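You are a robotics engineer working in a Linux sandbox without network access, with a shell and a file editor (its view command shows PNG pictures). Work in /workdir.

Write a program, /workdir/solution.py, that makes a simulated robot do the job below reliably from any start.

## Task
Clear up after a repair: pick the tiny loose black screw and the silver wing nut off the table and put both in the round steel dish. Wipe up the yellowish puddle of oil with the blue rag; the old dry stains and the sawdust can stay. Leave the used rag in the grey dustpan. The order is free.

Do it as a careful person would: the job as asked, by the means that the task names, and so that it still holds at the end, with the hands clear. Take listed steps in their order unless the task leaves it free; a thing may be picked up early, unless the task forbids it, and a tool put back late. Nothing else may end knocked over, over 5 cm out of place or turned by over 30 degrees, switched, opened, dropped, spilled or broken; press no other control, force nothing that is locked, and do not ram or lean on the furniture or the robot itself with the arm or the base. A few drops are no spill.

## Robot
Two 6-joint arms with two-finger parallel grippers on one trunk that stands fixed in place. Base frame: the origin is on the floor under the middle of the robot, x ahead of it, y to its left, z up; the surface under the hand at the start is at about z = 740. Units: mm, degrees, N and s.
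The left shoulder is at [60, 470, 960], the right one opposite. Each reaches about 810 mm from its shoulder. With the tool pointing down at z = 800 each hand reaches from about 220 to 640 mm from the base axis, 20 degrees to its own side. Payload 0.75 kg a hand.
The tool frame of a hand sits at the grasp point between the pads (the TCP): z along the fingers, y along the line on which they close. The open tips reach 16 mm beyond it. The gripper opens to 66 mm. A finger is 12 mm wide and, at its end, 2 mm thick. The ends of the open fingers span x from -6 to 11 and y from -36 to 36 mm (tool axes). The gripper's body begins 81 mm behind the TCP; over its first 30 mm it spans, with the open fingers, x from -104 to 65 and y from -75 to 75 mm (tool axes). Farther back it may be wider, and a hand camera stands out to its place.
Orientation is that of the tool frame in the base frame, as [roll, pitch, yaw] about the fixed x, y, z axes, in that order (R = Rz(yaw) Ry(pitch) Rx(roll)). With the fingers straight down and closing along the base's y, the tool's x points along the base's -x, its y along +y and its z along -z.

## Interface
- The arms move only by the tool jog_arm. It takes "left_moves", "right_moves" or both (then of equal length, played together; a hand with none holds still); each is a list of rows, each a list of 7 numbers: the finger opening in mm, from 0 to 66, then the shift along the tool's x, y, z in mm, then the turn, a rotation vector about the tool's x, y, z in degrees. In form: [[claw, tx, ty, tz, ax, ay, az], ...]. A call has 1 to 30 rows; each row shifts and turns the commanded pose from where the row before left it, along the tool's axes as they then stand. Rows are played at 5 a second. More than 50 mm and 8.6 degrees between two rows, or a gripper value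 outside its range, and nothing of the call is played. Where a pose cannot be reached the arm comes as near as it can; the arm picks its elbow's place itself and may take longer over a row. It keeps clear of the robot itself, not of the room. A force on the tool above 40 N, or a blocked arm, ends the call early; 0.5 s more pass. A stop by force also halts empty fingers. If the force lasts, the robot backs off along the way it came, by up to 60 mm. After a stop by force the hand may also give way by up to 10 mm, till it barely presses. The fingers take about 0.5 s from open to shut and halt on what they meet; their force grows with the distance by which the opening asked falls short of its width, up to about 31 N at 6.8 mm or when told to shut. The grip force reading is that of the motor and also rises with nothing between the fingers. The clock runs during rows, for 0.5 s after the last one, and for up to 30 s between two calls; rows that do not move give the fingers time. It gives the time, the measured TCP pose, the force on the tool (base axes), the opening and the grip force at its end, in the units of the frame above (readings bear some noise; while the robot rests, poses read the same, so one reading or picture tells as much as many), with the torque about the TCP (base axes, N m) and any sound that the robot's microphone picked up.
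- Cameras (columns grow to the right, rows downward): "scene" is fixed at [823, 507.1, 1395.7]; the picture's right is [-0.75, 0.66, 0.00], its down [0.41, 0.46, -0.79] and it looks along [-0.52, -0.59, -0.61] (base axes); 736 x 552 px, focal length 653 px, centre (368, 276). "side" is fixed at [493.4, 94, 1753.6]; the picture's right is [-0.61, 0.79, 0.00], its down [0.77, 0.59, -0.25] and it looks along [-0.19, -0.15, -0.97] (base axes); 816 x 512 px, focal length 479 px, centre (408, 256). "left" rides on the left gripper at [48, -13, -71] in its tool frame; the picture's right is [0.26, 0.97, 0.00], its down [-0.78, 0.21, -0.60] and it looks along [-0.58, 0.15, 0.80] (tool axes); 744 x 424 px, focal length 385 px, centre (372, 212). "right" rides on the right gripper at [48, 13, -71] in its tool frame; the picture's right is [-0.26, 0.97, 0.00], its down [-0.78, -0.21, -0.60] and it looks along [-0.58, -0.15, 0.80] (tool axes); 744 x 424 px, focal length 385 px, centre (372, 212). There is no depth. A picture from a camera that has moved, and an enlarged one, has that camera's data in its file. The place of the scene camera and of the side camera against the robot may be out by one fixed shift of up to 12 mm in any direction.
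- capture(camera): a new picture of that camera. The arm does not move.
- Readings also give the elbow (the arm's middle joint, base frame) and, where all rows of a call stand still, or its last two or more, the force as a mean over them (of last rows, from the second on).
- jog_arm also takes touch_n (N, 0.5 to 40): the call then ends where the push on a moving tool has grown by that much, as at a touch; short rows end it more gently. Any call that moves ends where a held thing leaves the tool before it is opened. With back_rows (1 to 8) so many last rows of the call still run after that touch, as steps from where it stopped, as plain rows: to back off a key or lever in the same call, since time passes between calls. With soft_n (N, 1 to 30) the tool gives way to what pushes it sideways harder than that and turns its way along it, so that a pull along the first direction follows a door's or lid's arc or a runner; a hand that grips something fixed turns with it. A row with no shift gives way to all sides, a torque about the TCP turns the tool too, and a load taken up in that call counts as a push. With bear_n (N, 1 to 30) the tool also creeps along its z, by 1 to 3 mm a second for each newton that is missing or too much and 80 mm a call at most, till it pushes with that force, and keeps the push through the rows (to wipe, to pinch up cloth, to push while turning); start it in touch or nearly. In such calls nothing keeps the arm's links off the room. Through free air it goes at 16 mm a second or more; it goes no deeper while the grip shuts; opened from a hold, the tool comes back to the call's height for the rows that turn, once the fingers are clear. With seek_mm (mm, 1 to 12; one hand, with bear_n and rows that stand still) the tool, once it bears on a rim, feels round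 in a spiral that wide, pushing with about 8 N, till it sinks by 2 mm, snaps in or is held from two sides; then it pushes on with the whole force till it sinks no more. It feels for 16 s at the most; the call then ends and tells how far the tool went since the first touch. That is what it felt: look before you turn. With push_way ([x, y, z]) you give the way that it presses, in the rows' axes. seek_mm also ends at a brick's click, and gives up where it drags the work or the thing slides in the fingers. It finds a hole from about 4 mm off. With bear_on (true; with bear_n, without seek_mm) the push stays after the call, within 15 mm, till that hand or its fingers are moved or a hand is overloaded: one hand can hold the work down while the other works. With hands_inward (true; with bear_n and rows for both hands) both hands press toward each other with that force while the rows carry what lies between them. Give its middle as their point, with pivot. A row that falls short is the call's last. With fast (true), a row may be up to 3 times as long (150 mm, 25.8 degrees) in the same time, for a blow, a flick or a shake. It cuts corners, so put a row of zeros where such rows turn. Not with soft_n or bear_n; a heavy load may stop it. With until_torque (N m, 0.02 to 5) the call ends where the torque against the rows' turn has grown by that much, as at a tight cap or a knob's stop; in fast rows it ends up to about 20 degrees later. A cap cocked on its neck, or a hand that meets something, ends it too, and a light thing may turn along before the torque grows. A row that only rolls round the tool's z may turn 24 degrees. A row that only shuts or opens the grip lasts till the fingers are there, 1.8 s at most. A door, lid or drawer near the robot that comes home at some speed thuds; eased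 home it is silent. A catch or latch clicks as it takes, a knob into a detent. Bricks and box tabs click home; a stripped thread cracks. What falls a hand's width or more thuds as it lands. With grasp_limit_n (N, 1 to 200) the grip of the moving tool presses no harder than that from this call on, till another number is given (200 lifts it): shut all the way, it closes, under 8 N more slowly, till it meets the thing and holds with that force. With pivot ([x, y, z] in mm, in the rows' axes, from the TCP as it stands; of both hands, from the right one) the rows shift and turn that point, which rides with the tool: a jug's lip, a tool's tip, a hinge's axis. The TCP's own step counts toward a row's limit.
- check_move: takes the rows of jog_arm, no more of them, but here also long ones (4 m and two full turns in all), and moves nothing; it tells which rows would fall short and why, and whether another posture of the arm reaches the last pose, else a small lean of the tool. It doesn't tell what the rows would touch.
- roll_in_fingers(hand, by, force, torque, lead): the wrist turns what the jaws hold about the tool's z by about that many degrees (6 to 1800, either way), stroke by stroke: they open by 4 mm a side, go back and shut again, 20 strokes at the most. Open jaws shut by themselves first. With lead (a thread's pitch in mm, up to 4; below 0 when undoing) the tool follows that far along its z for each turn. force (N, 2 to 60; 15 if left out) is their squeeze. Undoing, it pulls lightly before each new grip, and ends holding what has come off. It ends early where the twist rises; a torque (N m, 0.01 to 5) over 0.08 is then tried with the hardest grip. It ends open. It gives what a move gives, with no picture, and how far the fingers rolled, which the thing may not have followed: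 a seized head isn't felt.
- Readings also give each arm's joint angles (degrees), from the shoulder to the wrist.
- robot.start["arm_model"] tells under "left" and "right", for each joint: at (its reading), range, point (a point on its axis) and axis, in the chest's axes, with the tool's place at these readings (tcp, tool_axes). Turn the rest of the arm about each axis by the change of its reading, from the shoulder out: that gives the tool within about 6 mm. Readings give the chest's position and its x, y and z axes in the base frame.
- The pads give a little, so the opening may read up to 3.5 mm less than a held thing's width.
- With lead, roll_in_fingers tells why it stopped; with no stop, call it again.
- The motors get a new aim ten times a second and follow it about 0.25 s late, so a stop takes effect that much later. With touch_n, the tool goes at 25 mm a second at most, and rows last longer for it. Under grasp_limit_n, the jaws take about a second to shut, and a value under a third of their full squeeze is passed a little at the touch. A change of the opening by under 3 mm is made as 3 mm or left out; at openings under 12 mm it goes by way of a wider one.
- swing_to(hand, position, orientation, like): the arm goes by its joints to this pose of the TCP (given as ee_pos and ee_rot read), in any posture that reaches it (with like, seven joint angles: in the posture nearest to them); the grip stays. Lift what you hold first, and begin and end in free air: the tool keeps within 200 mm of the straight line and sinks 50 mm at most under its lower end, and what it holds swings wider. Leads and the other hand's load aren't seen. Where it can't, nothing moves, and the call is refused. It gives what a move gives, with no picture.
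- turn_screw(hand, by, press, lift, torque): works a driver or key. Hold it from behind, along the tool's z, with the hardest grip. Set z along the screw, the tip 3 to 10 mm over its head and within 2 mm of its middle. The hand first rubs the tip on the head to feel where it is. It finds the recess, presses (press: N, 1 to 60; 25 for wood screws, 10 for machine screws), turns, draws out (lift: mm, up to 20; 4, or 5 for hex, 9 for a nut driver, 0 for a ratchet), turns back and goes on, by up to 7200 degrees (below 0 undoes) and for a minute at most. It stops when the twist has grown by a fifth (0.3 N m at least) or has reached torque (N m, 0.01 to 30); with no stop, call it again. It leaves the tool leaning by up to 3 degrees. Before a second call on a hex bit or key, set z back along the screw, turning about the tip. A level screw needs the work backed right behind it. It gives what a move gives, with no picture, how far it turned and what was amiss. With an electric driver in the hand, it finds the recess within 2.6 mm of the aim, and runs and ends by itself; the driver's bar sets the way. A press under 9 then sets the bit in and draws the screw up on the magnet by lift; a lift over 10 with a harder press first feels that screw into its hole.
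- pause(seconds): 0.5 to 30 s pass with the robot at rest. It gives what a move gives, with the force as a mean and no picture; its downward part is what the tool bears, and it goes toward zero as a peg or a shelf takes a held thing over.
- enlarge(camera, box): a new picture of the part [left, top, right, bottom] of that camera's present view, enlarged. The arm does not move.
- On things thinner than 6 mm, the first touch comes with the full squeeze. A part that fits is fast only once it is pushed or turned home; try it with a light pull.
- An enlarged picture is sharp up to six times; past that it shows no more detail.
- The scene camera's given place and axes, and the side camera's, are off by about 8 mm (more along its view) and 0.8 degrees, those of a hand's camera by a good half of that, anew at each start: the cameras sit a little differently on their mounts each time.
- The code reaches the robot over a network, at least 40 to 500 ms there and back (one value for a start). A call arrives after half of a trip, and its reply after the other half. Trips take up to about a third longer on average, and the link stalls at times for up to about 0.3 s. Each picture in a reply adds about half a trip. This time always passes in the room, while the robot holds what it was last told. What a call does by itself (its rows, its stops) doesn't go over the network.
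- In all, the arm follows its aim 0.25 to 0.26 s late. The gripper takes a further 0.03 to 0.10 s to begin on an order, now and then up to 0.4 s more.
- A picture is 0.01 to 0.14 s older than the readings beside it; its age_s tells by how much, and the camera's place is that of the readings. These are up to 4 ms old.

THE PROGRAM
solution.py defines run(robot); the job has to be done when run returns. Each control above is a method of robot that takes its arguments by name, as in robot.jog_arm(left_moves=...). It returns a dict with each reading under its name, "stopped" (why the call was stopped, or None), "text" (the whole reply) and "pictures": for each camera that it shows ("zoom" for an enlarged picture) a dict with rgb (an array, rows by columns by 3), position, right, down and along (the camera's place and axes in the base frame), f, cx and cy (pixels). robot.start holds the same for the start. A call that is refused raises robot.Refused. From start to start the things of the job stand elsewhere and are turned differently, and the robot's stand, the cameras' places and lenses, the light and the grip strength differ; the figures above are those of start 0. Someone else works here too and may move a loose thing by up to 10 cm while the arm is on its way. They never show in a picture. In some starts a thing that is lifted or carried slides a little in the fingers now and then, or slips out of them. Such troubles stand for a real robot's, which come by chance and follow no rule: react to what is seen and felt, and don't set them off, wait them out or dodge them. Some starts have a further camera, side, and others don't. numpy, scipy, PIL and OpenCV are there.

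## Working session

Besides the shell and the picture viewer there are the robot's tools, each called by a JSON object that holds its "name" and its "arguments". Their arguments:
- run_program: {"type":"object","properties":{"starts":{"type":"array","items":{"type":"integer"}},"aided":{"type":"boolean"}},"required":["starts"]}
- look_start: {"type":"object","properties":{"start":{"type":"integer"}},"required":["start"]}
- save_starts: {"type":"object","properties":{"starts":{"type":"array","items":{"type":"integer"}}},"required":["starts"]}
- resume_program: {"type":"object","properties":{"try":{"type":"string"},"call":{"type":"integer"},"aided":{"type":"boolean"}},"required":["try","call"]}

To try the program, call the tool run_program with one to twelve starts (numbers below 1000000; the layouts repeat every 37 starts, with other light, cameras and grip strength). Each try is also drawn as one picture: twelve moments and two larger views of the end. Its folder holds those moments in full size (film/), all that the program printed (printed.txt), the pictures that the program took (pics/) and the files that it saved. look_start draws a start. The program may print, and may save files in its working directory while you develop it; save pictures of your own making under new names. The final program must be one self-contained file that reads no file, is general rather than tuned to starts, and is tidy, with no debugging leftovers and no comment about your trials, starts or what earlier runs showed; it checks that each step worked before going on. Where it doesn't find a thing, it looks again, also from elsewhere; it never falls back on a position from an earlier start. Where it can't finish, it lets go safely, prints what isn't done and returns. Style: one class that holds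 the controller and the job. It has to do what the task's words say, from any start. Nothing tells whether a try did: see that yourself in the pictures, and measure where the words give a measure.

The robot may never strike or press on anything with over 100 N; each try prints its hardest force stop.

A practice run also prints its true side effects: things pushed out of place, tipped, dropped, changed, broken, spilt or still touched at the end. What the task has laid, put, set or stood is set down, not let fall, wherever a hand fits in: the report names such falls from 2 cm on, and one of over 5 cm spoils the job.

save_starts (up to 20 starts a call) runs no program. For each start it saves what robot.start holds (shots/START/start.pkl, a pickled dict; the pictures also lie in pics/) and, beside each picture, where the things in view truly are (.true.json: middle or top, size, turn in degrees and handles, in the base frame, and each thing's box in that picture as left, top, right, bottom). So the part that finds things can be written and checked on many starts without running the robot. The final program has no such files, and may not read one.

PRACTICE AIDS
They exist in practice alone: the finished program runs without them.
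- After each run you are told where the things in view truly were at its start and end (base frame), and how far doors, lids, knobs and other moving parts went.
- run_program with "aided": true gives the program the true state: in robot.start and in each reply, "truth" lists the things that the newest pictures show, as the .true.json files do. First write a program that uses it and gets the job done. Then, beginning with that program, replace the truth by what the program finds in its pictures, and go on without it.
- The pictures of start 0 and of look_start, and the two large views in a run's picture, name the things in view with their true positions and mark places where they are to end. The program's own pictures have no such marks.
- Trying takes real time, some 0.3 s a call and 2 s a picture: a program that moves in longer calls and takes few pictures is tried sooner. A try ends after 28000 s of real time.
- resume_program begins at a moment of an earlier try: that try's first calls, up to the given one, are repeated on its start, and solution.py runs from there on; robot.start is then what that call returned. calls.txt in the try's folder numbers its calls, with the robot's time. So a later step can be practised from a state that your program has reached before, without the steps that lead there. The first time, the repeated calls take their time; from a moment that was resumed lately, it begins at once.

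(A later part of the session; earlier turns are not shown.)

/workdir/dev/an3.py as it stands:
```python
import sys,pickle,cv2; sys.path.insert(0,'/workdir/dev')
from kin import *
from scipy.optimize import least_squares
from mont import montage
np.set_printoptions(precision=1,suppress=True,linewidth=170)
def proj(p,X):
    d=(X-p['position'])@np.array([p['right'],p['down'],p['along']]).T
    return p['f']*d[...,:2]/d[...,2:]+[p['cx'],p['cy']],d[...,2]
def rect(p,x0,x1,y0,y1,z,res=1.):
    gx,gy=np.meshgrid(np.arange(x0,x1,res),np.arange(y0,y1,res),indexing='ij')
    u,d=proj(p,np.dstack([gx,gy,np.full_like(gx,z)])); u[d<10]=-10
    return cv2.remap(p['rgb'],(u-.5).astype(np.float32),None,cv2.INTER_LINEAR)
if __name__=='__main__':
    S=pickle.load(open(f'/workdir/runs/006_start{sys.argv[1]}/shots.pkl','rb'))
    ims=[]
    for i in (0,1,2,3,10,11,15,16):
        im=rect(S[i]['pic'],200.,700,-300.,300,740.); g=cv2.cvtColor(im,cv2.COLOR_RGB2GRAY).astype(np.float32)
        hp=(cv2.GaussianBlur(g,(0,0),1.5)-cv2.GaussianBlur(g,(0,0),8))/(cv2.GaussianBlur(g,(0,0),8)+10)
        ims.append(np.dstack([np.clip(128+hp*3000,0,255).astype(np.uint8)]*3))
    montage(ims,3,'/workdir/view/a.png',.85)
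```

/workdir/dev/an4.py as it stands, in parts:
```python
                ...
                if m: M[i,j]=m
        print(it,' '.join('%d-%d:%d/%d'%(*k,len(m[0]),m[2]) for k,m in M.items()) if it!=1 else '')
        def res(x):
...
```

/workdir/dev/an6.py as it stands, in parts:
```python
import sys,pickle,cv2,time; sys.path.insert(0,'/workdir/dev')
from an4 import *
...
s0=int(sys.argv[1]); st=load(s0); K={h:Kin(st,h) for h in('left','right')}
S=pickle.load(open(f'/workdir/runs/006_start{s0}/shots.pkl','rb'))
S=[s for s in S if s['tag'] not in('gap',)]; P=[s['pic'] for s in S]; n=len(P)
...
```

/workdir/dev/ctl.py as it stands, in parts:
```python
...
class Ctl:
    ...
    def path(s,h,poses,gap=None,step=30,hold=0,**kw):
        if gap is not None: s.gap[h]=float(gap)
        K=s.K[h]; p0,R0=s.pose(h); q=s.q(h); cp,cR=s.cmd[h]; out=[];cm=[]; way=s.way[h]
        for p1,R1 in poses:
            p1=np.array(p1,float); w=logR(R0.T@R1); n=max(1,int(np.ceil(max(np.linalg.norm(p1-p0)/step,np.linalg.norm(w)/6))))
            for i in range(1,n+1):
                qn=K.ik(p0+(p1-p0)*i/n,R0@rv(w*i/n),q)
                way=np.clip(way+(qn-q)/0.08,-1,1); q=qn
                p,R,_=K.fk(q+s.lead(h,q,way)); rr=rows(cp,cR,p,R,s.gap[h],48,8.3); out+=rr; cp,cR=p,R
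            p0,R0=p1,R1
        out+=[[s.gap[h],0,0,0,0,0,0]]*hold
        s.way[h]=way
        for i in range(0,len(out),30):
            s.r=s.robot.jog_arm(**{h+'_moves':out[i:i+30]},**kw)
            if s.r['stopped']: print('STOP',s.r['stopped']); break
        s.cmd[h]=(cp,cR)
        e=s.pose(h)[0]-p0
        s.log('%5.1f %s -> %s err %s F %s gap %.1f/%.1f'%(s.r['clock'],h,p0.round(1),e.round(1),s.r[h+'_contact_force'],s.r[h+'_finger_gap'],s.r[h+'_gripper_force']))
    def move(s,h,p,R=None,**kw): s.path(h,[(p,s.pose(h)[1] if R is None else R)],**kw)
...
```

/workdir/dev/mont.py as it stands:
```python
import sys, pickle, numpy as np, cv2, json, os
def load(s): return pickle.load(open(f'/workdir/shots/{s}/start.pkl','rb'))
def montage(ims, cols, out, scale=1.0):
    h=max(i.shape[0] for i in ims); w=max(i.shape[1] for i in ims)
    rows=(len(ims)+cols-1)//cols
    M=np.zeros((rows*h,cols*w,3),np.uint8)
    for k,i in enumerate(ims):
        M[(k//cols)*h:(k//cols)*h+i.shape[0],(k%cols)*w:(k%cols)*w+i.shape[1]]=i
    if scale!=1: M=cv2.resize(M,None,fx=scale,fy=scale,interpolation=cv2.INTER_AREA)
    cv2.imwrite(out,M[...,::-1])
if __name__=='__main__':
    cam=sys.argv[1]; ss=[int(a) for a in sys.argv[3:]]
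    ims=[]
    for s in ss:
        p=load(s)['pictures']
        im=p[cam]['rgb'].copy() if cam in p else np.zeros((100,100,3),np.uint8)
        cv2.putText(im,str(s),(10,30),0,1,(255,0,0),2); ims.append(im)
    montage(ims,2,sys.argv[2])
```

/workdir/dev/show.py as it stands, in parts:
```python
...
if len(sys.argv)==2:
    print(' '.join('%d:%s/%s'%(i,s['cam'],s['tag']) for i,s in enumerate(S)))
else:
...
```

```bash
cd /workdir; cat > dev/core.py <<'E'
from types import SimpleNamespace

import cv2
import numpy as np
from scipy.optimize import least_squares
from scipy.spatial.transform import Rotation

HANDS = ('left', 'right')
JOINTS = [0, 1, 3, 4, 5, 6]
TABLE = 740.0
TIP = 16.0
WRIST = 200.0
OPEN = 66.0
UP = np.array([0.0, 0.0, 1.0])
PARK = (250, 0, 1080, 0)
SURVEY = ((230, 30, 1060, -12), (400, 58, 950, -5), (500, 42, 950, 8))
BENCH = (170.0, -480.0, 790.0, 560.0)


def turn(vector):
    return cv2.Rodrigues(np.radians(np.asarray(vector, float)))[0]


def turn_between(a, b):
    return Rotation.from_matrix(a.T @ b).as_rotvec(degrees=True)


def project(view, points):
    d = (points - view.position) @ view.axes.T
    return np.where(d[..., 2:] > 10, view.f * d[..., :2] / np.maximum(d[..., 2:], 10) + view.centre, -1e4)


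def on_plane(view, pixels, z):
    d = view.axes[2] + (pixels - view.centre) / view.f @ view.axes[:2]
    return view.position + d * (z - view.position[2]) / d[..., 2:]


def sample(image, pixels):
    return cv2.remap(image, (pixels - 0.5).astype(np.float32), None, cv2.INTER_LINEAR)


def plane_grid(box, step, z):
    x, y = np.meshgrid(np.arange(box[0], box[2], step), np.arange(box[1], box[3], step), indexing='ij')
    return np.dstack([x, y, np.full(x.shape, float(z))])


def blur(image, sigma):
    return cv2.GaussianBlur(image, (0, 0), sigma)


def lattice(centre, span, count):
    axes = [c + np.linspace(-s, s, n) for c, s, n in zip(centre, span, np.broadcast_to(count, len(span)))]
    return np.stack(np.meshgrid(*axes, indexing='ij'), -1).reshape(-1, len(axes))


def grain(view, grid):
    shade = sample(view.shade, project(view, grid))
    smooth = blur(shade, 1.0)
    fine = smooth - blur(shade, 3.5)
    busy = (blur(np.abs(fine), 2) > 0.022) | (smooth < np.log(60))
    bare = cv2.dilate(busy.astype(np.uint8), np.ones((5, 5))) == 0
    return np.clip(fine, -0.03, 0.03) * bare, bare


def match_grain(first, second, reach, half=20):
    (a, bare_a), (b, bare_b) = first, second
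    b = cv2.copyMakeBorder(b, reach, reach, reach, reach, cv2.BORDER_CONSTANT)
    pairs = []
    for i in range(half, a.shape[0] - half, half):
        for j in range(half, a.shape[1] - half, half):
            patch = np.s_[i - half:i + half, j - half:j + half]
            if bare_a[patch].mean() < 0.6 or bare_b[patch].mean() < 0.3:
                continue
            fit = cv2.matchTemplate(b[i - half:i + half + 2 * reach, j - half:j + half + 2 * reach], a[patch], cv2.TM_CCORR)
            u, v = np.unravel_index(fit.argmax(), fit.shape)
            if 0 < min(u, v) and max(u, v) < 2 * reach:
                du, dv = (0.5 * (l - r) / (l - 2 * m + r - 1e-12) for l, m, r in (fit[u - 1:u + 2, v], fit[u, v - 1:v + 2]))
                pairs.append([i, j, i + u + du - reach, j + v + dv - reach])
    if len(pairs) < 8:
        return None
    pairs = np.array(pairs, float) - 0.5
    warp, good = cv2.estimateAffine2D(pairs[:, :2].copy(), pairs[:, 2:].copy(), ransacReprojThreshold=2.0)
    if warp is None or good.sum() < 8 or np.abs(warp[:, :2] - np.eye(2)).max() > 0.2:
        return None
    return pairs[good.ravel() > 0]


def finger_edges(gap):
    """Points on the outline of the fingers as a hand camera sees it (tool frame), each with a step to the outside."""
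    points, outward = [], []
    for side in (1, -1):
        inner = gap / 2 + 0.3
        for a, b, out in (([5.05, inner + 1.46, TIP], [9.7, inner + 10.5, -6], [0.7, 0.7, 0]),
                          ([5.05, inner, TIP], [-5.05, inner, TIP], [0, -1, 0]),
                          ([-5.05, inner, TIP], [-7.5, inner, -6], [-0.7, -0.7, 0])):
            points += list(np.linspace(a, b, 10)[1:-1] * [1, side, 1])
            outward += [np.multiply(out, [1, side, 1])] * 8
    return np.array(points), np.array(outward)


class Cleanup:
    def __init__(self, robot):
        self.robot = robot
        self.state = robot.start
        self.fixed = [name for name in robot.start['pictures'] if name not in HANDS]
        self.chain = {}
        for hand in HANDS:
            model, chest = robot.start['arm_model'][hand], np.array(robot.start['chest position'], float)
            axes = np.array(model['axis'])[JOINTS]
            self.chain[hand] = SimpleNamespace(
                zero=np.array(model['at'])[JOINTS], limits=np.array(model['range'])[JOINTS],
                axes=axes / np.linalg.norm(axes, axis=1, keepdims=True),
                points=np.array(model['point'])[JOINTS] + chest, tcp=np.array(model['tcp']) + chest,
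                tool=Rotation.from_matrix(np.array(model['tool_axes']).T).as_matrix())
        self.error = {name: np.zeros(12 if name in HANDS else 6) for name in (*HANDS, *self.fixed)}
        self.mount = {hand: np.zeros(3) for hand in HANDS}
        self.gap = {hand: OPEN for hand in HANDS}
        self.way = {hand: np.zeros(6) for hand in HANDS}
        self.trim = {hand: np.zeros((2, 6)) for hand in HANDS}
        self.command = {}

    # Kinematics

    def forward(self, hand, joints):
        chain = self.chain[hand]
        rotation, shift, axes, points = np.eye(3), np.zeros(3), [], []
        for axis, point, angle in zip(chain.axes, chain.points, joints - chain.zero):
            axes.append(rotation @ axis)
            points.append(rotation @ point + shift)
            step = turn(axis * angle)
            shift = shift + rotation @ (point - step @ point)
            rotation = rotation @ step
        position = rotation @ chain.tcp + shift
        jacobian = np.hstack([np.radians(np.cross(axes, position - np.array(points))), axes]).T
        return position, rotation @ chain.tool, jacobian

    def inverse(self, hand, position, rotation, joints):
        for _ in range(40):
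            p, r, jacobian = self.forward(hand, joints)
            miss = np.r_[position - p, r @ turn_between(r, rotation)]
            if np.abs(miss).max() < 0.002:
                break
            step = np.linalg.solve(jacobian.T @ jacobian + 1e-4 * np.eye(6), jacobian.T @ miss)
            joints = joints + step / max(1, np.abs(step).max() / 15)
        return joints

    def joints(self, hand):
        rotation = Rotation.from_euler('xyz', self.state[hand + '_ee_rot'], degrees=True).as_matrix()
        return self.inverse(hand, np.array(self.state[hand + '_ee_pos'], float), rotation,
                            np.array(self.state[hand + '_joint angles'], float)[JOINTS])

    def pose(self, hand, joints=None):
        error = self.error[hand]
        position, rotation, _ = self.forward(hand, (self.joints(hand) if joints is None else joints) + error[:6])
        return position + error[6:9], rotation

    def joints_for(self, hand, position, rotation, joints):
        error = self.error[hand]
        return self.inverse(hand, position - error[6:9], rotation, joints + error[:6]) - error[:6]

    def attitude(self, hand, position, tilt=0.0, roll=0.0):
        x, y = position[:2] - self.chain[hand].points[1][:2]
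        return (turn([0, 0, np.degrees(np.arctan2(y, x))]) @ turn([0, -tilt, 0])
                @ np.diag([-1.0, 1.0, -1.0]) @ turn([0, 0, roll]))

    def station(self, hand, radius, bearing, height, tilt):
        position = self.chain[hand].points[1] + turn([0, 0, bearing if hand == 'right' else -bearing])[:, 0] * radius
        position[2] = height
        return position, self.attitude(hand, position, tilt)

    # Motion

    def aim(self, hand, joints):
        position, rotation, _ = self.forward(hand, joints)
        lever = np.linalg.norm((position - WRIST * rotation[:, 2] - self.chain[hand].points[1])[:2]) / 1000
        lead = self.trim[hand] + [[-0.17, -0.11 - 5.11 * lever, -0.68, -0.17, -0.29, -0.18],
                                  [0.17, 0.57 - 1.67 * lever, 0.06, 0.17, 0.2, 0.18]]
        return self.forward(hand, joints + lead.mean(0) + self.way[hand] * (lead[1] - lead[0]) / 2)[:2]

    def synchronise(self, hand):
        self.way[hand] = np.zeros(6)
        position, rotation = self.command[hand] = self.aim(hand, self.joints(hand))
        self.state = self.robot.swing_to(
            hand=hand, position=position.tolist(), like=list(self.state[hand + '_joint angles']),
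            orientation=Rotation.from_matrix(rotation).as_euler('xyz', degrees=True).tolist())

    def move(self, hand, *poses, step=35.0, free=True):
        joints = self.joints(hand)
        origin, facing = self.pose(hand, joints)
        rows = []
        for position, rotation in poses:
            swivel = turn_between(facing, rotation)
            count = int(max(np.linalg.norm(position - origin) / step, np.linalg.norm(swivel) / 6.5)) + 1
            for share in np.arange(1, count + 1) / count:
                new = self.joints_for(hand, origin + (position - origin) * share, facing @ turn(swivel * share), joints)
                self.way[hand] = np.clip(self.way[hand] + (new - joints) / 0.08, -1, 1)
                joints = new
                (p0, r0), (p1, r1) = self.command[hand], self.aim(hand, joints)
                spin = turn_between(r0, r1)
                parts = int(max(np.linalg.norm(p1 - p0) / 48, np.linalg.norm(spin) / 8.3)) + 1
                rows += [[self.gap[hand], *((p1 - p0) @ r0 @ turn(spin * i / parts) / parts), *(spin / parts)]
                         for i in range(parts)]
                self.command[hand] = p1, r1
            origin, facing = position, rotation
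        for first in range(0, len(rows), 30):
            self.state = self.robot.jog_arm(**{hand + '_moves': np.array(rows[first:first + 30]).tolist()})
            if self.state['stopped']:
                self.synchronise(hand)
                return False
        if free:
            lag = np.clip(joints - self.joints(hand), -0.5, 0.5)
            self.trim[hand] += 0.7 * lag * [self.way[hand] == -1, self.way[hand] == 1]
        return True

    def grip(self, hand, gap):
        self.gap[hand] = float(gap)
        self.state = self.robot.jog_arm(**{hand + '_moves': [[float(gap), 0, 0, 0, 0, 0, 0]] * 2})

    # Cameras

    def look(self, camera, box=None):
        if box is None:
            picture = self.robot.capture(camera=camera)['pictures'][camera]
        else:
            picture = self.robot.enlarge(camera=camera, box=[float(v) for v in box])['pictures']['zoom']
        rgb = np.asarray(picture['rgb'], np.float32)
        view = SimpleNamespace(
            camera=camera, rgb=rgb, shade=np.log(cv2.cvtColor(rgb, cv2.COLOR_RGB2GRAY) + 3),
            f=picture['f'], centre=np.array([picture['cx'], picture['cy']], float),
            given=(np.array(picture['position'], float), np.array([picture[k] for k in ('right', 'down', 'along')], float)))
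        if camera in HANDS:
            view.joints = self.joints(camera)
            view.read = self.forward(camera, view.joints)[:2]
        return self.correct(view)

    def correct(self, view):
        (position, axes), error = view.given, self.error[view.camera]
        if view.camera in HANDS:
            (p0, r0), (p1, r1) = view.read, self.pose(view.camera, view.joints)
            tips = TIP * UP
            r2 = r1 @ turn(error[9:])
            view.position = p1 + r1 @ tips + r2 @ ((position - p0) @ r0 + self.mount[view.camera] - tips)
            view.axes = axes @ r0 @ r2.T
        else:
            view.position, view.axes = position + error[3:], axes @ turn(error[:3]).T
        return view

    def calibrate_mount(self, hand, views):
        view = views[-1]
        shade = np.max([v.shade for v in views], axis=0)
        points, outward = finger_edges(self.state[hand + '_finger_gap'])
        position, rotation = self.pose(hand, view.joints)
        shift = np.zeros(3)
        for span in (12, 5, 2, 0.8, 0.3):
            shifts = lattice(shift, [span] * 3, 13)
            inside, outside = (sample(np.exp(blur(shade, 0.7 + span / 3)), project(
                view, position + (points + side * (0.25 + span / 6) * outward - shifts[:, None]) @ rotation.T))
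                for side in (-1, 1))
            shift = shifts[(outside - inside).sum(1).argmax()]
        self.mount[hand] = self.mount[hand] + shift

    def calibrate(self, views):
        step = 1.25
        grid = plane_grid(BENCH, step, TABLE)
        spread = np.concatenate([[3, 1, 1, 5, 1.5, 4, 2, 2, 3, 0.4, 0.4, 0.4] if name in HANDS else [0.6] * 3 + [9] * 3
                                 for name in self.error])
        cuts = np.cumsum([len(e) for e in self.error.values()])[:-1]

        def misfit(errors):
            self.error = dict(zip(self.error, np.split(errors, cuts)))
            terms = [errors / spread]
            for view in views:
                self.correct(view)
                if view.camera in HANDS:
                    terms.append((self.pose(view.camera, view.joints)[0] - view.read[0]) / 10)
            for a, b, in_a, in_b in links:
                terms.append((project(b, on_plane(a, in_a, TABLE)) - in_b).ravel() / 2)
                terms.append((project(a, on_plane(b, in_b, TABLE)) - in_a).ravel() / 2)
            return np.concatenate(terms)

        for reach in (44, 36, 8):
            grains = [grain(self.correct(view), grid) for view in views]
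            links = []
            for i, a in enumerate(views):
                for j, b in enumerate(views[:i]):
                    pairs = match_grain(grains[i], grains[j], reach)
                    if pairs is not None:
                        spots = grid[0, 0] + np.insert(pairs.reshape(-1, 2, 2) * step, 2, 0, axis=2)
                        links.append((a, b, project(a, spots[:, 0]), project(b, spots[:, 1])))
            start = np.concatenate(list(self.error.values()))
            self.fit = misfit(least_squares(misfit, start, loss='soft_l1', x_scale=spread, max_nfev=15).x)
        self.links = links

    def survey(self):
        for hand in HANDS:
            self.synchronise(hand)
        for hand in HANDS:
            self.move(hand, self.station(hand, *PARK))
        views = [self.look(camera) for camera in self.fixed]
        for hand in HANDS:
            own = []
            for station in SURVEY:
                self.move(hand, self.station(hand, *station))
                own.append(self.look(hand))
            self.calibrate_mount(hand, own)
            self.move(hand, self.station(hand, *PARK))
            views += own
        self.calibrate(views)
        return views
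E
cat > dev/tail_collect.py <<'E'


import pickle, time
class Dev(Cleanup):
    def __init__(s, robot):
        super().__init__(robot); s.f=open('log.txt','w'); s.shots=[]; s.tag=''; s.T={}
        s.note(robot.start)
    def note(s,r):
        for t in r.get('truth',[]) or []: s.T[t['name']+('_top' if 'top' in t else '')]=t
    def log(s,*a): print(*a,file=s.f,flush=True)
    def look(s,camera,box=None):
        v=super().look(camera,box); v.tag=s.tag; s.shots.append(v); v.gap=s.state.get(camera+'_finger_gap'); return v
    def move(s,hand,*poses,**kw):
        ok=super().move(hand,*poses,**kw); p,R=s.pose(hand)
        s.log('%5.1f %s %s -> %s err %s %s F %s'%(s.state['clock'],s.tag,hand,poses[-1][0].round(1),(p-poses[-1][0]).round(1),turn_between(poses[-1][1],R).round(1),s.state[hand+'_contact_force']), '' if ok else 'STOPPED')
        return ok
    def tilt(s,hand,p):
        sh=s.chain[hand].points[1]
        for t in range(0,46):
            if np.linalg.norm(p-WRIST*s.attitude(hand,p,t)[:,2]-sh)<585: return t
        return 45
    def save(s):
        for v in s.shots: v.rgb=v.rgb.astype(np.uint8); del v.shade
        pickle.dump(dict(shots=s.shots,T=s.T,error=s.error,mount=s.mount),open('shots.pkl','wb'))
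def run(robot):
    np.set_printoptions(precision=2,suppress=True,linewidth=200)
    c=Dev(robot)
    try:
        t=time.process_time(); c.tag='survey'; views=c.survey()
        c.log('cpu',time.process_time()-t,'fit',np.abs(c.fit[60:]).mean()*2,' '.join('%d-%d:%d'%([id(v) for v in views].index(id(a)),[id(v) for v in views].index(id(b)),len(x)) for a,b,x,y in c.links))
        for k,v in c.error.items(): c.log(k,v,c.mount.get(k))
        for v in views: c.correct(v)
        h='right'
        for name in('hex socket screw','wing nut'):
            if name not in c.T: continue
            c.tag=name; g=np.array(c.T[name]['centre'],float); g[2]=TABLE+TIP
            tl=c.tilt(h,g+[0,0,30]); R=c.attitude(h,g,tl)
            back=-R[:,2]*.9+R[:,0]*.44
            p=g+back*150; c.move(h,(p+[0,0,40],R),(p,R)); v=c.look(h)
            u=project(v,g-[0,0,8]); c.look(h,[u[0]-93,max(0,u[1]-53),u[0]+93,max(0,u[1]-53)+106])
            c.gap[h]=30.
            c.move(h,(g-R[:,2]*70,R),step=20); c.look(h)
            c.move(h,(g-R[:,2]*30,R),step=10); v=c.look(h)
            u=project(v,g-[0,0,8]); c.look(h,[u[0]-140,max(0,u[1]-80),u[0]+140,max(0,u[1]-80)+160])
            c.move(h,(g+[0,0,3],R),step=8); c.look(h)
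            c.gap[h]=66.
            c.move(h,(g-R[:,2]*30,R),(p+[0,0,40],R))
        c.tag='back'; c.move(h,c.station(h,*PARK))
    finally: c.save()
E
cat > dev/build.sh <<'E'
#!/bin/sh
cd /workdir; cat "$@" > solution.py
E
chmod +x dev/build.sh; dev/build.sh dev/core.py dev/tail_collect.py; python -c "import ast;ast.parse(open('/workdir/solution.py').read())"
```

```text
(no output)
```

{"name": "run_program", "arguments": {"starts": [0,29], "aided": true}}

```text
start 0: the program ran to its end; ended at 55 s after 43 calls; force stops 0; side effects: none; picture: runs/009_start0/film.png
truly, at the start (base frame, mm): hex socket screw middle [289.0, -319.0, 748.0], turned -25.0 degrees; steel parts dish middle [620.0, -126.0, 761.0], turned -108.0 degrees; wing nut middle [578.0, -262.0, 750.0], turned -148.0 degrees; shop rag middle [647.0, 87.0, 751.0], its own corners [[675.0, 114.0, 741.0], [747.0, 54.0, 741.0], [656.0, -22.0, 765.0], [529.0, 130.0, 741.0]], 54% lying open; dustpan top [339.0, 170.0, 745.0], turned 97.0 degrees; dustpan middle [344.0, 132.0, 772.0], turned 97.0 degrees; lid middle [600.0, 320.0, 899.0], turned -90.0 degrees; paint tin middle [600.0, 320.0, 818.0], turned -90.0 degrees; nine-volt battery middle [700.0, -300.0, 764.0], turned -76.0 degrees; multimeter dial middle [686.0, -440.0, 779.0], turned to -60.0 degrees (shut -60.0, open 60.0); nine-volt battery middle [710.0, -250.0, 764.0], turned -111.0 degrees; multimeter middle [700.0, -440.0, 757.0], turned -90.0 degrees
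truly, at the end (base frame, mm): hex socket screw middle [265.0, -372.0, 744.0], turned -157.0 degrees; steel parts dish middle [620.0, -126.0, 761.0], turned -108.0 degrees; wing nut middle [578.0, -262.0, 750.0], turned -148.0 degrees; shop rag middle [647.0, 87.0, 751.0], its own corners [[675.0, 114.0, 741.0], [747.0, 54.0, 741.0], [656.0, -22.0, 765.0], [529.0, 130.0, 741.0]], 54% lying open; dustpan top [339.0, 170.0, 745.0], turned 97.0 degrees; lid middle [600.0, 320.0, 899.0], turned -90.0 degrees; paint tin middle [600.0, 320.0, 818.0], turned -90.0 degrees; dustpan middle [344.0, 132.0, 772.0], turned 97.0 degrees
truly, parts that move: multimeter dial turns from -60 (shut) to 60 (open) degrees: -60 at the start, -60 to -60 on the way, -60 at the end

start 29: the program ran to its end; ended at 77 s after 43 calls; force stops 0; side effects: none; picture: runs/009_start29/film.png
truly, at the start (base frame, mm): hex socket screw middle [215.0, -324.0, 748.0], turned -163.0 degrees; steel parts dish middle [618.0, -94.0, 761.0], turned -1.0 degrees; wing nut middle [507.0, -97.0, 750.0], turned -19.0 degrees; shop rag middle [597.0, 137.0, 751.0], its own corners [[625.0, 164.0, 741.0], [697.0, 104.0, 741.0], [606.0, 28.0, 765.0], [479.0, 180.0, 741.0]], 54% lying open; dustpan top [330.0, 240.0, 745.0], turned 90.0 degrees; dustpan middle [330.0, 202.0, 772.0], turned 90.0 degrees; lid middle [550.0, 370.0, 899.0], turned -90.0 degrees; paint tin middle [550.0, 370.0, 818.0], turned -90.0 degrees; nine-volt battery middle [650.0, -250.0, 764.0], turned -76.0 degrees; nine-volt battery middle [660.0, -200.0, 764.0], turned -111.0 degrees; multimeter dial middle [636.0, -390.0, 779.0], turned to -60.0 degrees (shut -60.0, open 60.0); multimeter middle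 [650.0, -390.0, 757.0], turned -90.0 degrees
truly, at the end (base frame, mm): hex socket screw middle [215.0, -324.0, 748.0], turned -163.0 degrees; steel parts dish middle [618.0, -94.0, 761.0], turned -1.0 degrees; wing nut middle [507.0, -97.0, 750.0], turned -19.0 degrees; shop rag middle [597.0, 137.0, 751.0], its own corners [[625.0, 164.0, 741.0], [697.0, 104.0, 741.0], [606.0, 28.0, 765.0], [479.0, 180.0, 741.0]], 54% lying open; dustpan top [330.0, 240.0, 745.0], turned 90.0 degrees; lid middle [550.0, 370.0, 899.0], turned -90.0 degrees; paint tin middle [550.0, 370.0, 818.0], turned -90.0 degrees; dustpan middle [330.0, 202.0, 772.0], turned 90.0 degrees
truly, parts that move: multimeter dial turns from -60 (shut) to 60 (open) degrees: -60 at the start, -60 to -60 on the way, -60 at the end
```

```bash
cd /workdir; cat runs/009_start0/log.txt runs/009_start29/log.txt; cat > dev/sh.py <<'E'
import sys,pickle,cv2,numpy as np; sys.path.insert(0,'/workdir/dev')
from mont import montage
from core import project
def load(d):
    D=pickle.load(open(d+'/shots.pkl','rb'))
    for v in D['shots']:
        v.rgb=v.rgb.astype(np.float32); v.shade=np.log(cv2.cvtColor(v.rgb,cv2.COLOR_RGB2GRAY)+3)
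    return D
if __name__=='__main__':
    D=load(sys.argv[1]); S=D['shots']
    if len(sys.argv)==2: print(' '.join('%d:%s/%s'%(i,s.camera,s.tag) for i,s in enumerate(S)))
    else:
        cols=int(sys.argv[2]); sc=float(sys.argv[3]); ims=[]
        for i in sys.argv[4:]:
            s=S[int(i)]; im=s.rgb.astype(np.uint8); cv2.putText(im,'%s %s'%(i,s.tag),(10,30),0,1,(255,0,0),2)
            for n,t in getattr(s,'T',D['T']).items():
                if n in('hex socket screw','wing nut','steel parts dish'):
                    c=np.array(t['centre'],float); 
                    for z in t['foot_top_z']:
                        c[2]=z; u=project(s,c); cv2.drawMarker(im,(int(u[0]),int(u[1])),(255,0,255),cv2.MARKER_CROSS,7,1)
            ims.append(im)
        montage(ims,cols,'/workdir/view/a.png',sc)
E
python dev/sh.py runs/009_start29 4 .6 0 1 2 3 4 5 6 7 8 9 11 13 14 15 18 19
```

```text
  4.9 survey left -> [ 310.1  470.  1080. ] err [-0.5 -0.3  1.7] [-0.   0.3  0. ] F [1.5, -1.1, -7.9] 
  6.8 survey right -> [ 310.1 -470.  1080. ] err [-0.8 -0.1 -2.3] [-0.1  0.2 -0.1] F [0.3, -0.1, -9.4] 
  9.1 survey left -> [ 259.3  355.  1060. ] err [ 1.1  1.4 -2.1] [ 0.  -0.2 -0.1] F [-6.6, 4.4, -6.8] 
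 11.8 survey left -> [272.1 130.8 950. ] err [-0.5  0.3 -2.4] [-0.1  0.2  0.1] F [-7.3, 13.1, -0.9] 
 13.8 survey left -> [431.7 135.4 950. ] err [-0.4  1.  -0.1] [-0.1  0.2  0.1] F [-12.4, 10.3, -1.6] 
 17.0 survey left -> [ 310.1  470.  1080. ] err [-1.  -1.8  0.1] [-0.1 -0.4 -0.1] F [0.0, -1.8, -9.3] 
 18.7 survey right -> [ 259.3 -355.  1060. ] err [ 0.3 -1.2 -0.2] [-0.2 -0.   0.3] F [-10.0, -6.0, -10.3] 
 21.3 survey right -> [ 272.1 -130.8  950. ] err [-2.7  1.8 -0.4] [-0.1 -0.3 -0. ] F [-7.4, -13.4, -2.3] 
 23.2 survey right -> [ 431.7 -135.4  950. ] err [-2.   1.4  0.2] [ 0.3  0.1 -0.3] F [-13.6, -13.2, -2.0] 
 26.4 survey right -> [ 310.1 -470.  1080. ] err [2.9 0.  0.8] [ 0.1 -0.4 -0.1] F [-1.0, 0.3, -8.3] 
cpu 4.903908107 fit 0.41206027550256247 1-0:308 2-0:35 2-1:67 3-0:99 3-1:114 3-2:27 4-0:39 4-1:53 4-2:26 4-3:28 5-0:180 5-1:187 5-2:8 5-3:55 5-4:12 6-0:95 6-1:108 6-2:29 6-3:66 6-4:41 6-5:54 7-0:44 7-1:54 7-2:10 7-3:27 7-4:28 7-5:40 7-6:32
left [-1.42 -0.32  1.96  4.83 -1.43 -0.58  0.25  0.73  4.06 -0.44 -0.33  0.01] [ 2.48 -0.68 -3.03]
right [ 1.18  0.32 -0.21 -2.58  0.35  0.43  0.01  0.03 -1.16  0.01 -1.21  0.  ] [-4.52 -5.22  8.2 ]
scene [ 0.94  0.06  0.51  4.51 -2.43  6.15] None
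side [ 0.45  0.27  0.04  2.98 -9.85 -6.75] None
 33.1 hex socket screw right -> [ 233.9 -355.3  891. ] err [-0.3 -0.2  0.9] [-0.2  0.2 -0.1] F [2.2, 0.0, 7.4] 
 35.5 hex socket screw right -> [ 289. -319.  826.] err [ 0.6  0.2 -0.5] [-0.   0.1 -0.5] F [-9.6, -8.3, 2.8] 
 37.3 hex socket screw right -> [ 289. -319.  786.] err [ 1.3  1.5 -0.5] [-0.  -0.1 -0.2] F [4.3, 3.0, 6.8] 
 39.2 hex socket screw right -> [ 289. -319.  759.] err [-0.3 -1.2  0.3] [ 0.1 -0.3  0.1] F [3.7, 1.6, 6.5] 
 41.4 hex socket screw right -> [ 233.9 -355.3  931. ] err [-0.6  0.2  0.8] [-0.1  0.1 -0.5] F [-0.2, 0.1, -10.9] 
 44.2 wing nut right -> [ 516.8 -286.6  891. ] err [ 2.  -3.2  0.8] [-0.   0.3  0.5] F [4.7, 1.1, 5.9] 
 46.4 wing nut right -> [ 578. -262.  826.] err [-1.8  1.1  1.4] [-0.   0.2 -0.2] F [-26.3, -9.8, -0.3] 
 48.4 wing nut right -> [ 578. -262.  786.] err [ 0.4 -4.6 -2.2] [-0.1  0.2  0.2] F [6.6, 1.9, 4.6] 
 50.4 wing nut right -> [ 578. -262.  759.] err [-0.3  0.1 -0.5] [0.1 0.  0.4] F [-23.1, -9.1, 4.4] 
 52.7 wing nut right -> [ 516.8 -286.6  931. ] err [-1.4 -0.  -0.2] [-0.2 -0.1 -0.3] F [20.7, 8.6, 0.3] 
 55.2 back right -> [ 310.1 -470.  1080. ] err [ 0.  -0.3 -1.5] [ 0.1 -0.  -0.2] F [12.6, 1.0, 5.9] 
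  5.0 survey left -> [ 309.9  470.  1080. ] err [-0.  -3.8 -2.3] [-0.   0.  -0.1] F [3.5, -0.6, -8.5] 
  7.7 survey right -> [ 309.9 -470.  1080. ] err [-1.4  1.1  0.6] [ 0.1  0.2 -0.1] F [1.7, 1.5, -6.4] 
 11.1 survey left -> [ 259.1  355.  1060. ] err [ 0.2 -1.4  3.4] [-0.2 -0.2  0.5] F [-7.7, 6.1, -6.9] 
 14.2 survey left -> [271.9 130.8 950. ] err [-0.1  2.5  0.9] [ 0.1  0.1 -0.3] F [-6.3, 11.6, -1.1] 
 16.7 survey left -> [431.5 135.4 950. ] err [ 0.3  1.7 -1.8] [-0.1  0.3 -0.4] F [-11.7, 11.5, -1.8] 
 20.6 survey left -> [ 309.9  470.  1080. ] err [ 0.3  1.  -1.1] [-0.2 -0.3  0.1] F [3.5, -0.7, -7.0] 
 22.5 survey right -> [ 259.1 -355.  1060. ] err [ 1.4  1.4 -2.7] [-0.1 -0.6  0.1] F [-5.0, -3.9, -4.6] 
 25.7 survey right -> [ 271.9 -130.8  950. ] err [ 0.6 -2.3  0.7] [ 0.1 -0.  -0.2] F [-6.7, -12.9, -1.7] 
 28.2 survey right -> [ 431.5 -135.4  950. ] err [ 0.1 -0.3 -0.8] [ 0.  -0.   0.2] F [-13.0, -11.4, -2.5] 
 32.1 survey right -> [ 309.9 -470.  1080. ] err [0.6 1.7 1.3] [ 0.1 -0.3  0. ] F [1.4, -0.3, -8.1] 
cpu 4.358727098 fit 0.24756251042394245 1-0:290 2-0:39 2-1:24 3-0:127 3-1:118 3-2:18 4-0:59 4-1:52 4-2:14 4-3:44 5-0:155 5-1:181 5-3:51 5-4:13 6-0:129 6-1:126 6-2:15 6-3:102 6-4:46 6-5:56 7-0:61 7-1:58 7-3:34 7-4:38 7-5:34 7-6:36
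left [ -0.08  -0.14  -1.64  -0.39   2.48   3.36   0.83  -0.31 -10.99   0.27  -0.2   -0.03] [ 5.68 -2.63 -5.4 ]
right [ 0.57  0.22 -0.9  -1.03 -0.32  0.33 -1.2  -0.79 -4.22  0.11 -0.64  0.  ] [ 3.53 -3.03 -6.42]
scene [ 0.84 -0.03  0.5  -1.14 10.18 -4.34] None
side [ 0.78  0.25  0.16 -0.37  3.45 -7.85] None
 38.8 hex socket screw right -> [ 166.9 -369.2  891. ] err [-1.4 -1.3 -0.9] [ 0.   0.5 -0.4] F [-0.4, 0.4, 7.5] 
 41.8 hex socket screw right -> [ 215. -324.  826.] err [-19.3 -13.5  23.8] [ 0.   0.  -0.7] F [-9.6, -5.4, 1.4] 
 43.9 hex socket screw right -> [ 215. -324.  786.] err [-31.8 -28.4  66.7] [ 0.   0.2 -0.3] F [0.2, 2.5, 5.1] 
 48.3 hex socket screw right -> [ 215. -324.  759.] err [-37.6 -35.2  94. ] [-0.2  0.  -0.5] F [-1.2, 2.0, 8.0] 
 51.7 hex socket screw right -> [ 166.9 -369.2  931. ] err [-38.3 -33.4 101.1] [-0.3  0.2 -1. ] F [2.2, 1.2, -7.6] 
 55.8 wing nut right -> [ 456.3 -139.3  891. ] err [-43.6 -39.6  75.1] [-0.3  1.7 -0.2] F [2.9, 1.5, 6.9] 
 60.3 wing nut right -> [507. -97. 826.] err [-55.  -33.1  71. ] [-0.2  2.7 -1.1] F [-15.3, -13.5, -0.8] 
 64.7 wing nut right -> [507. -97. 786.] err [-52.8 -40.7  68.8] [-0.2  2.6 -0.5] F [-16.3, -13.0, 0.4] 
 70.1 wing nut right -> [507. -97. 759.] err [-52.8 -43.5  68. ] [ 0.2  3.3 -0. ] F [-15.1, -12.8, 1.6] 
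 73.7 wing nut right -> [ 456.3 -139.3  931. ] err [-42.4 -38.1  81.6] [-0.3  2.8 -0.4] F [-1.1, -0.1, -8.9] 
 77.0 back right -> [ 309.9 -470.  1080. ] err [-39.4 -33.6  91.4] [ 1.2  2.1 -0.7] F [5.3, -0.6, 1.1] 
```

View /workdir/view/a.png

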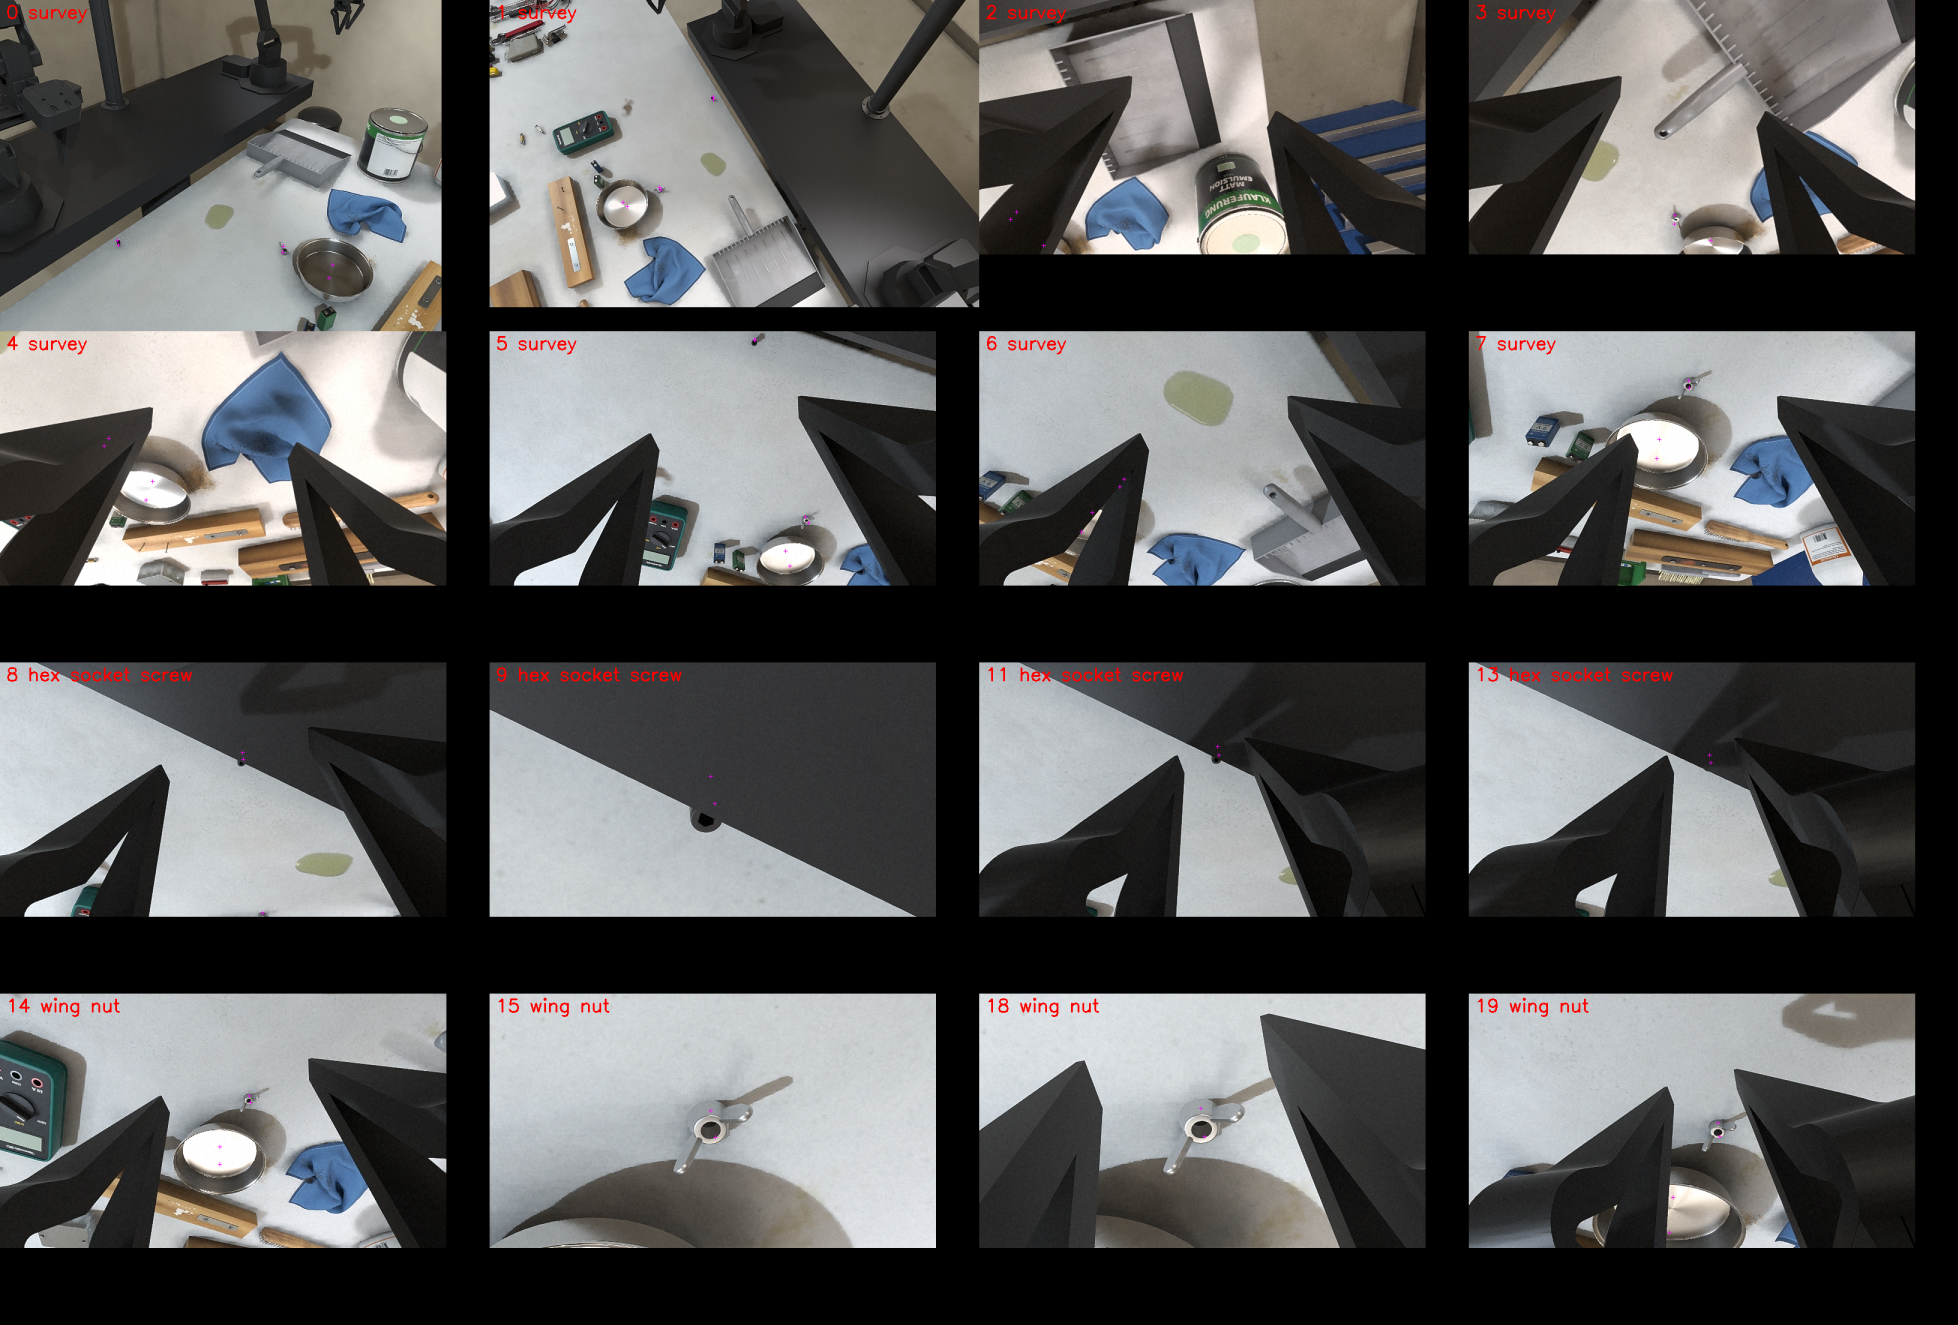

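```bash
cd /workdir; grep -n . runs/009_start29/calls.txt | sed -n 20,34p | cut -c1-420; python dev/sh.py runs/009_start0 4 .6 0 1 5 6 8 9 10 11 12 13 14 15 16 17 18 19
```

```text
20:20 32.1 s jog_arm
21:21 38.8 s jog_arm
22:22 39.2 s capture
23:23 39.8 s enlarge
24:24 41.8 s jog_arm
25:25 42.2 s capture
26:26 43.9 s jog_arm
27:27 44.3 s capture
28:28 44.9 s enlarge
29:29 48.3 s jog_arm
30:30 48.8 s capture
31:31 51.7 s jog_arm
32:32 55.8 s jog_arm
33:33 56.3 s capture
34:34 57.0 s enlarge
```

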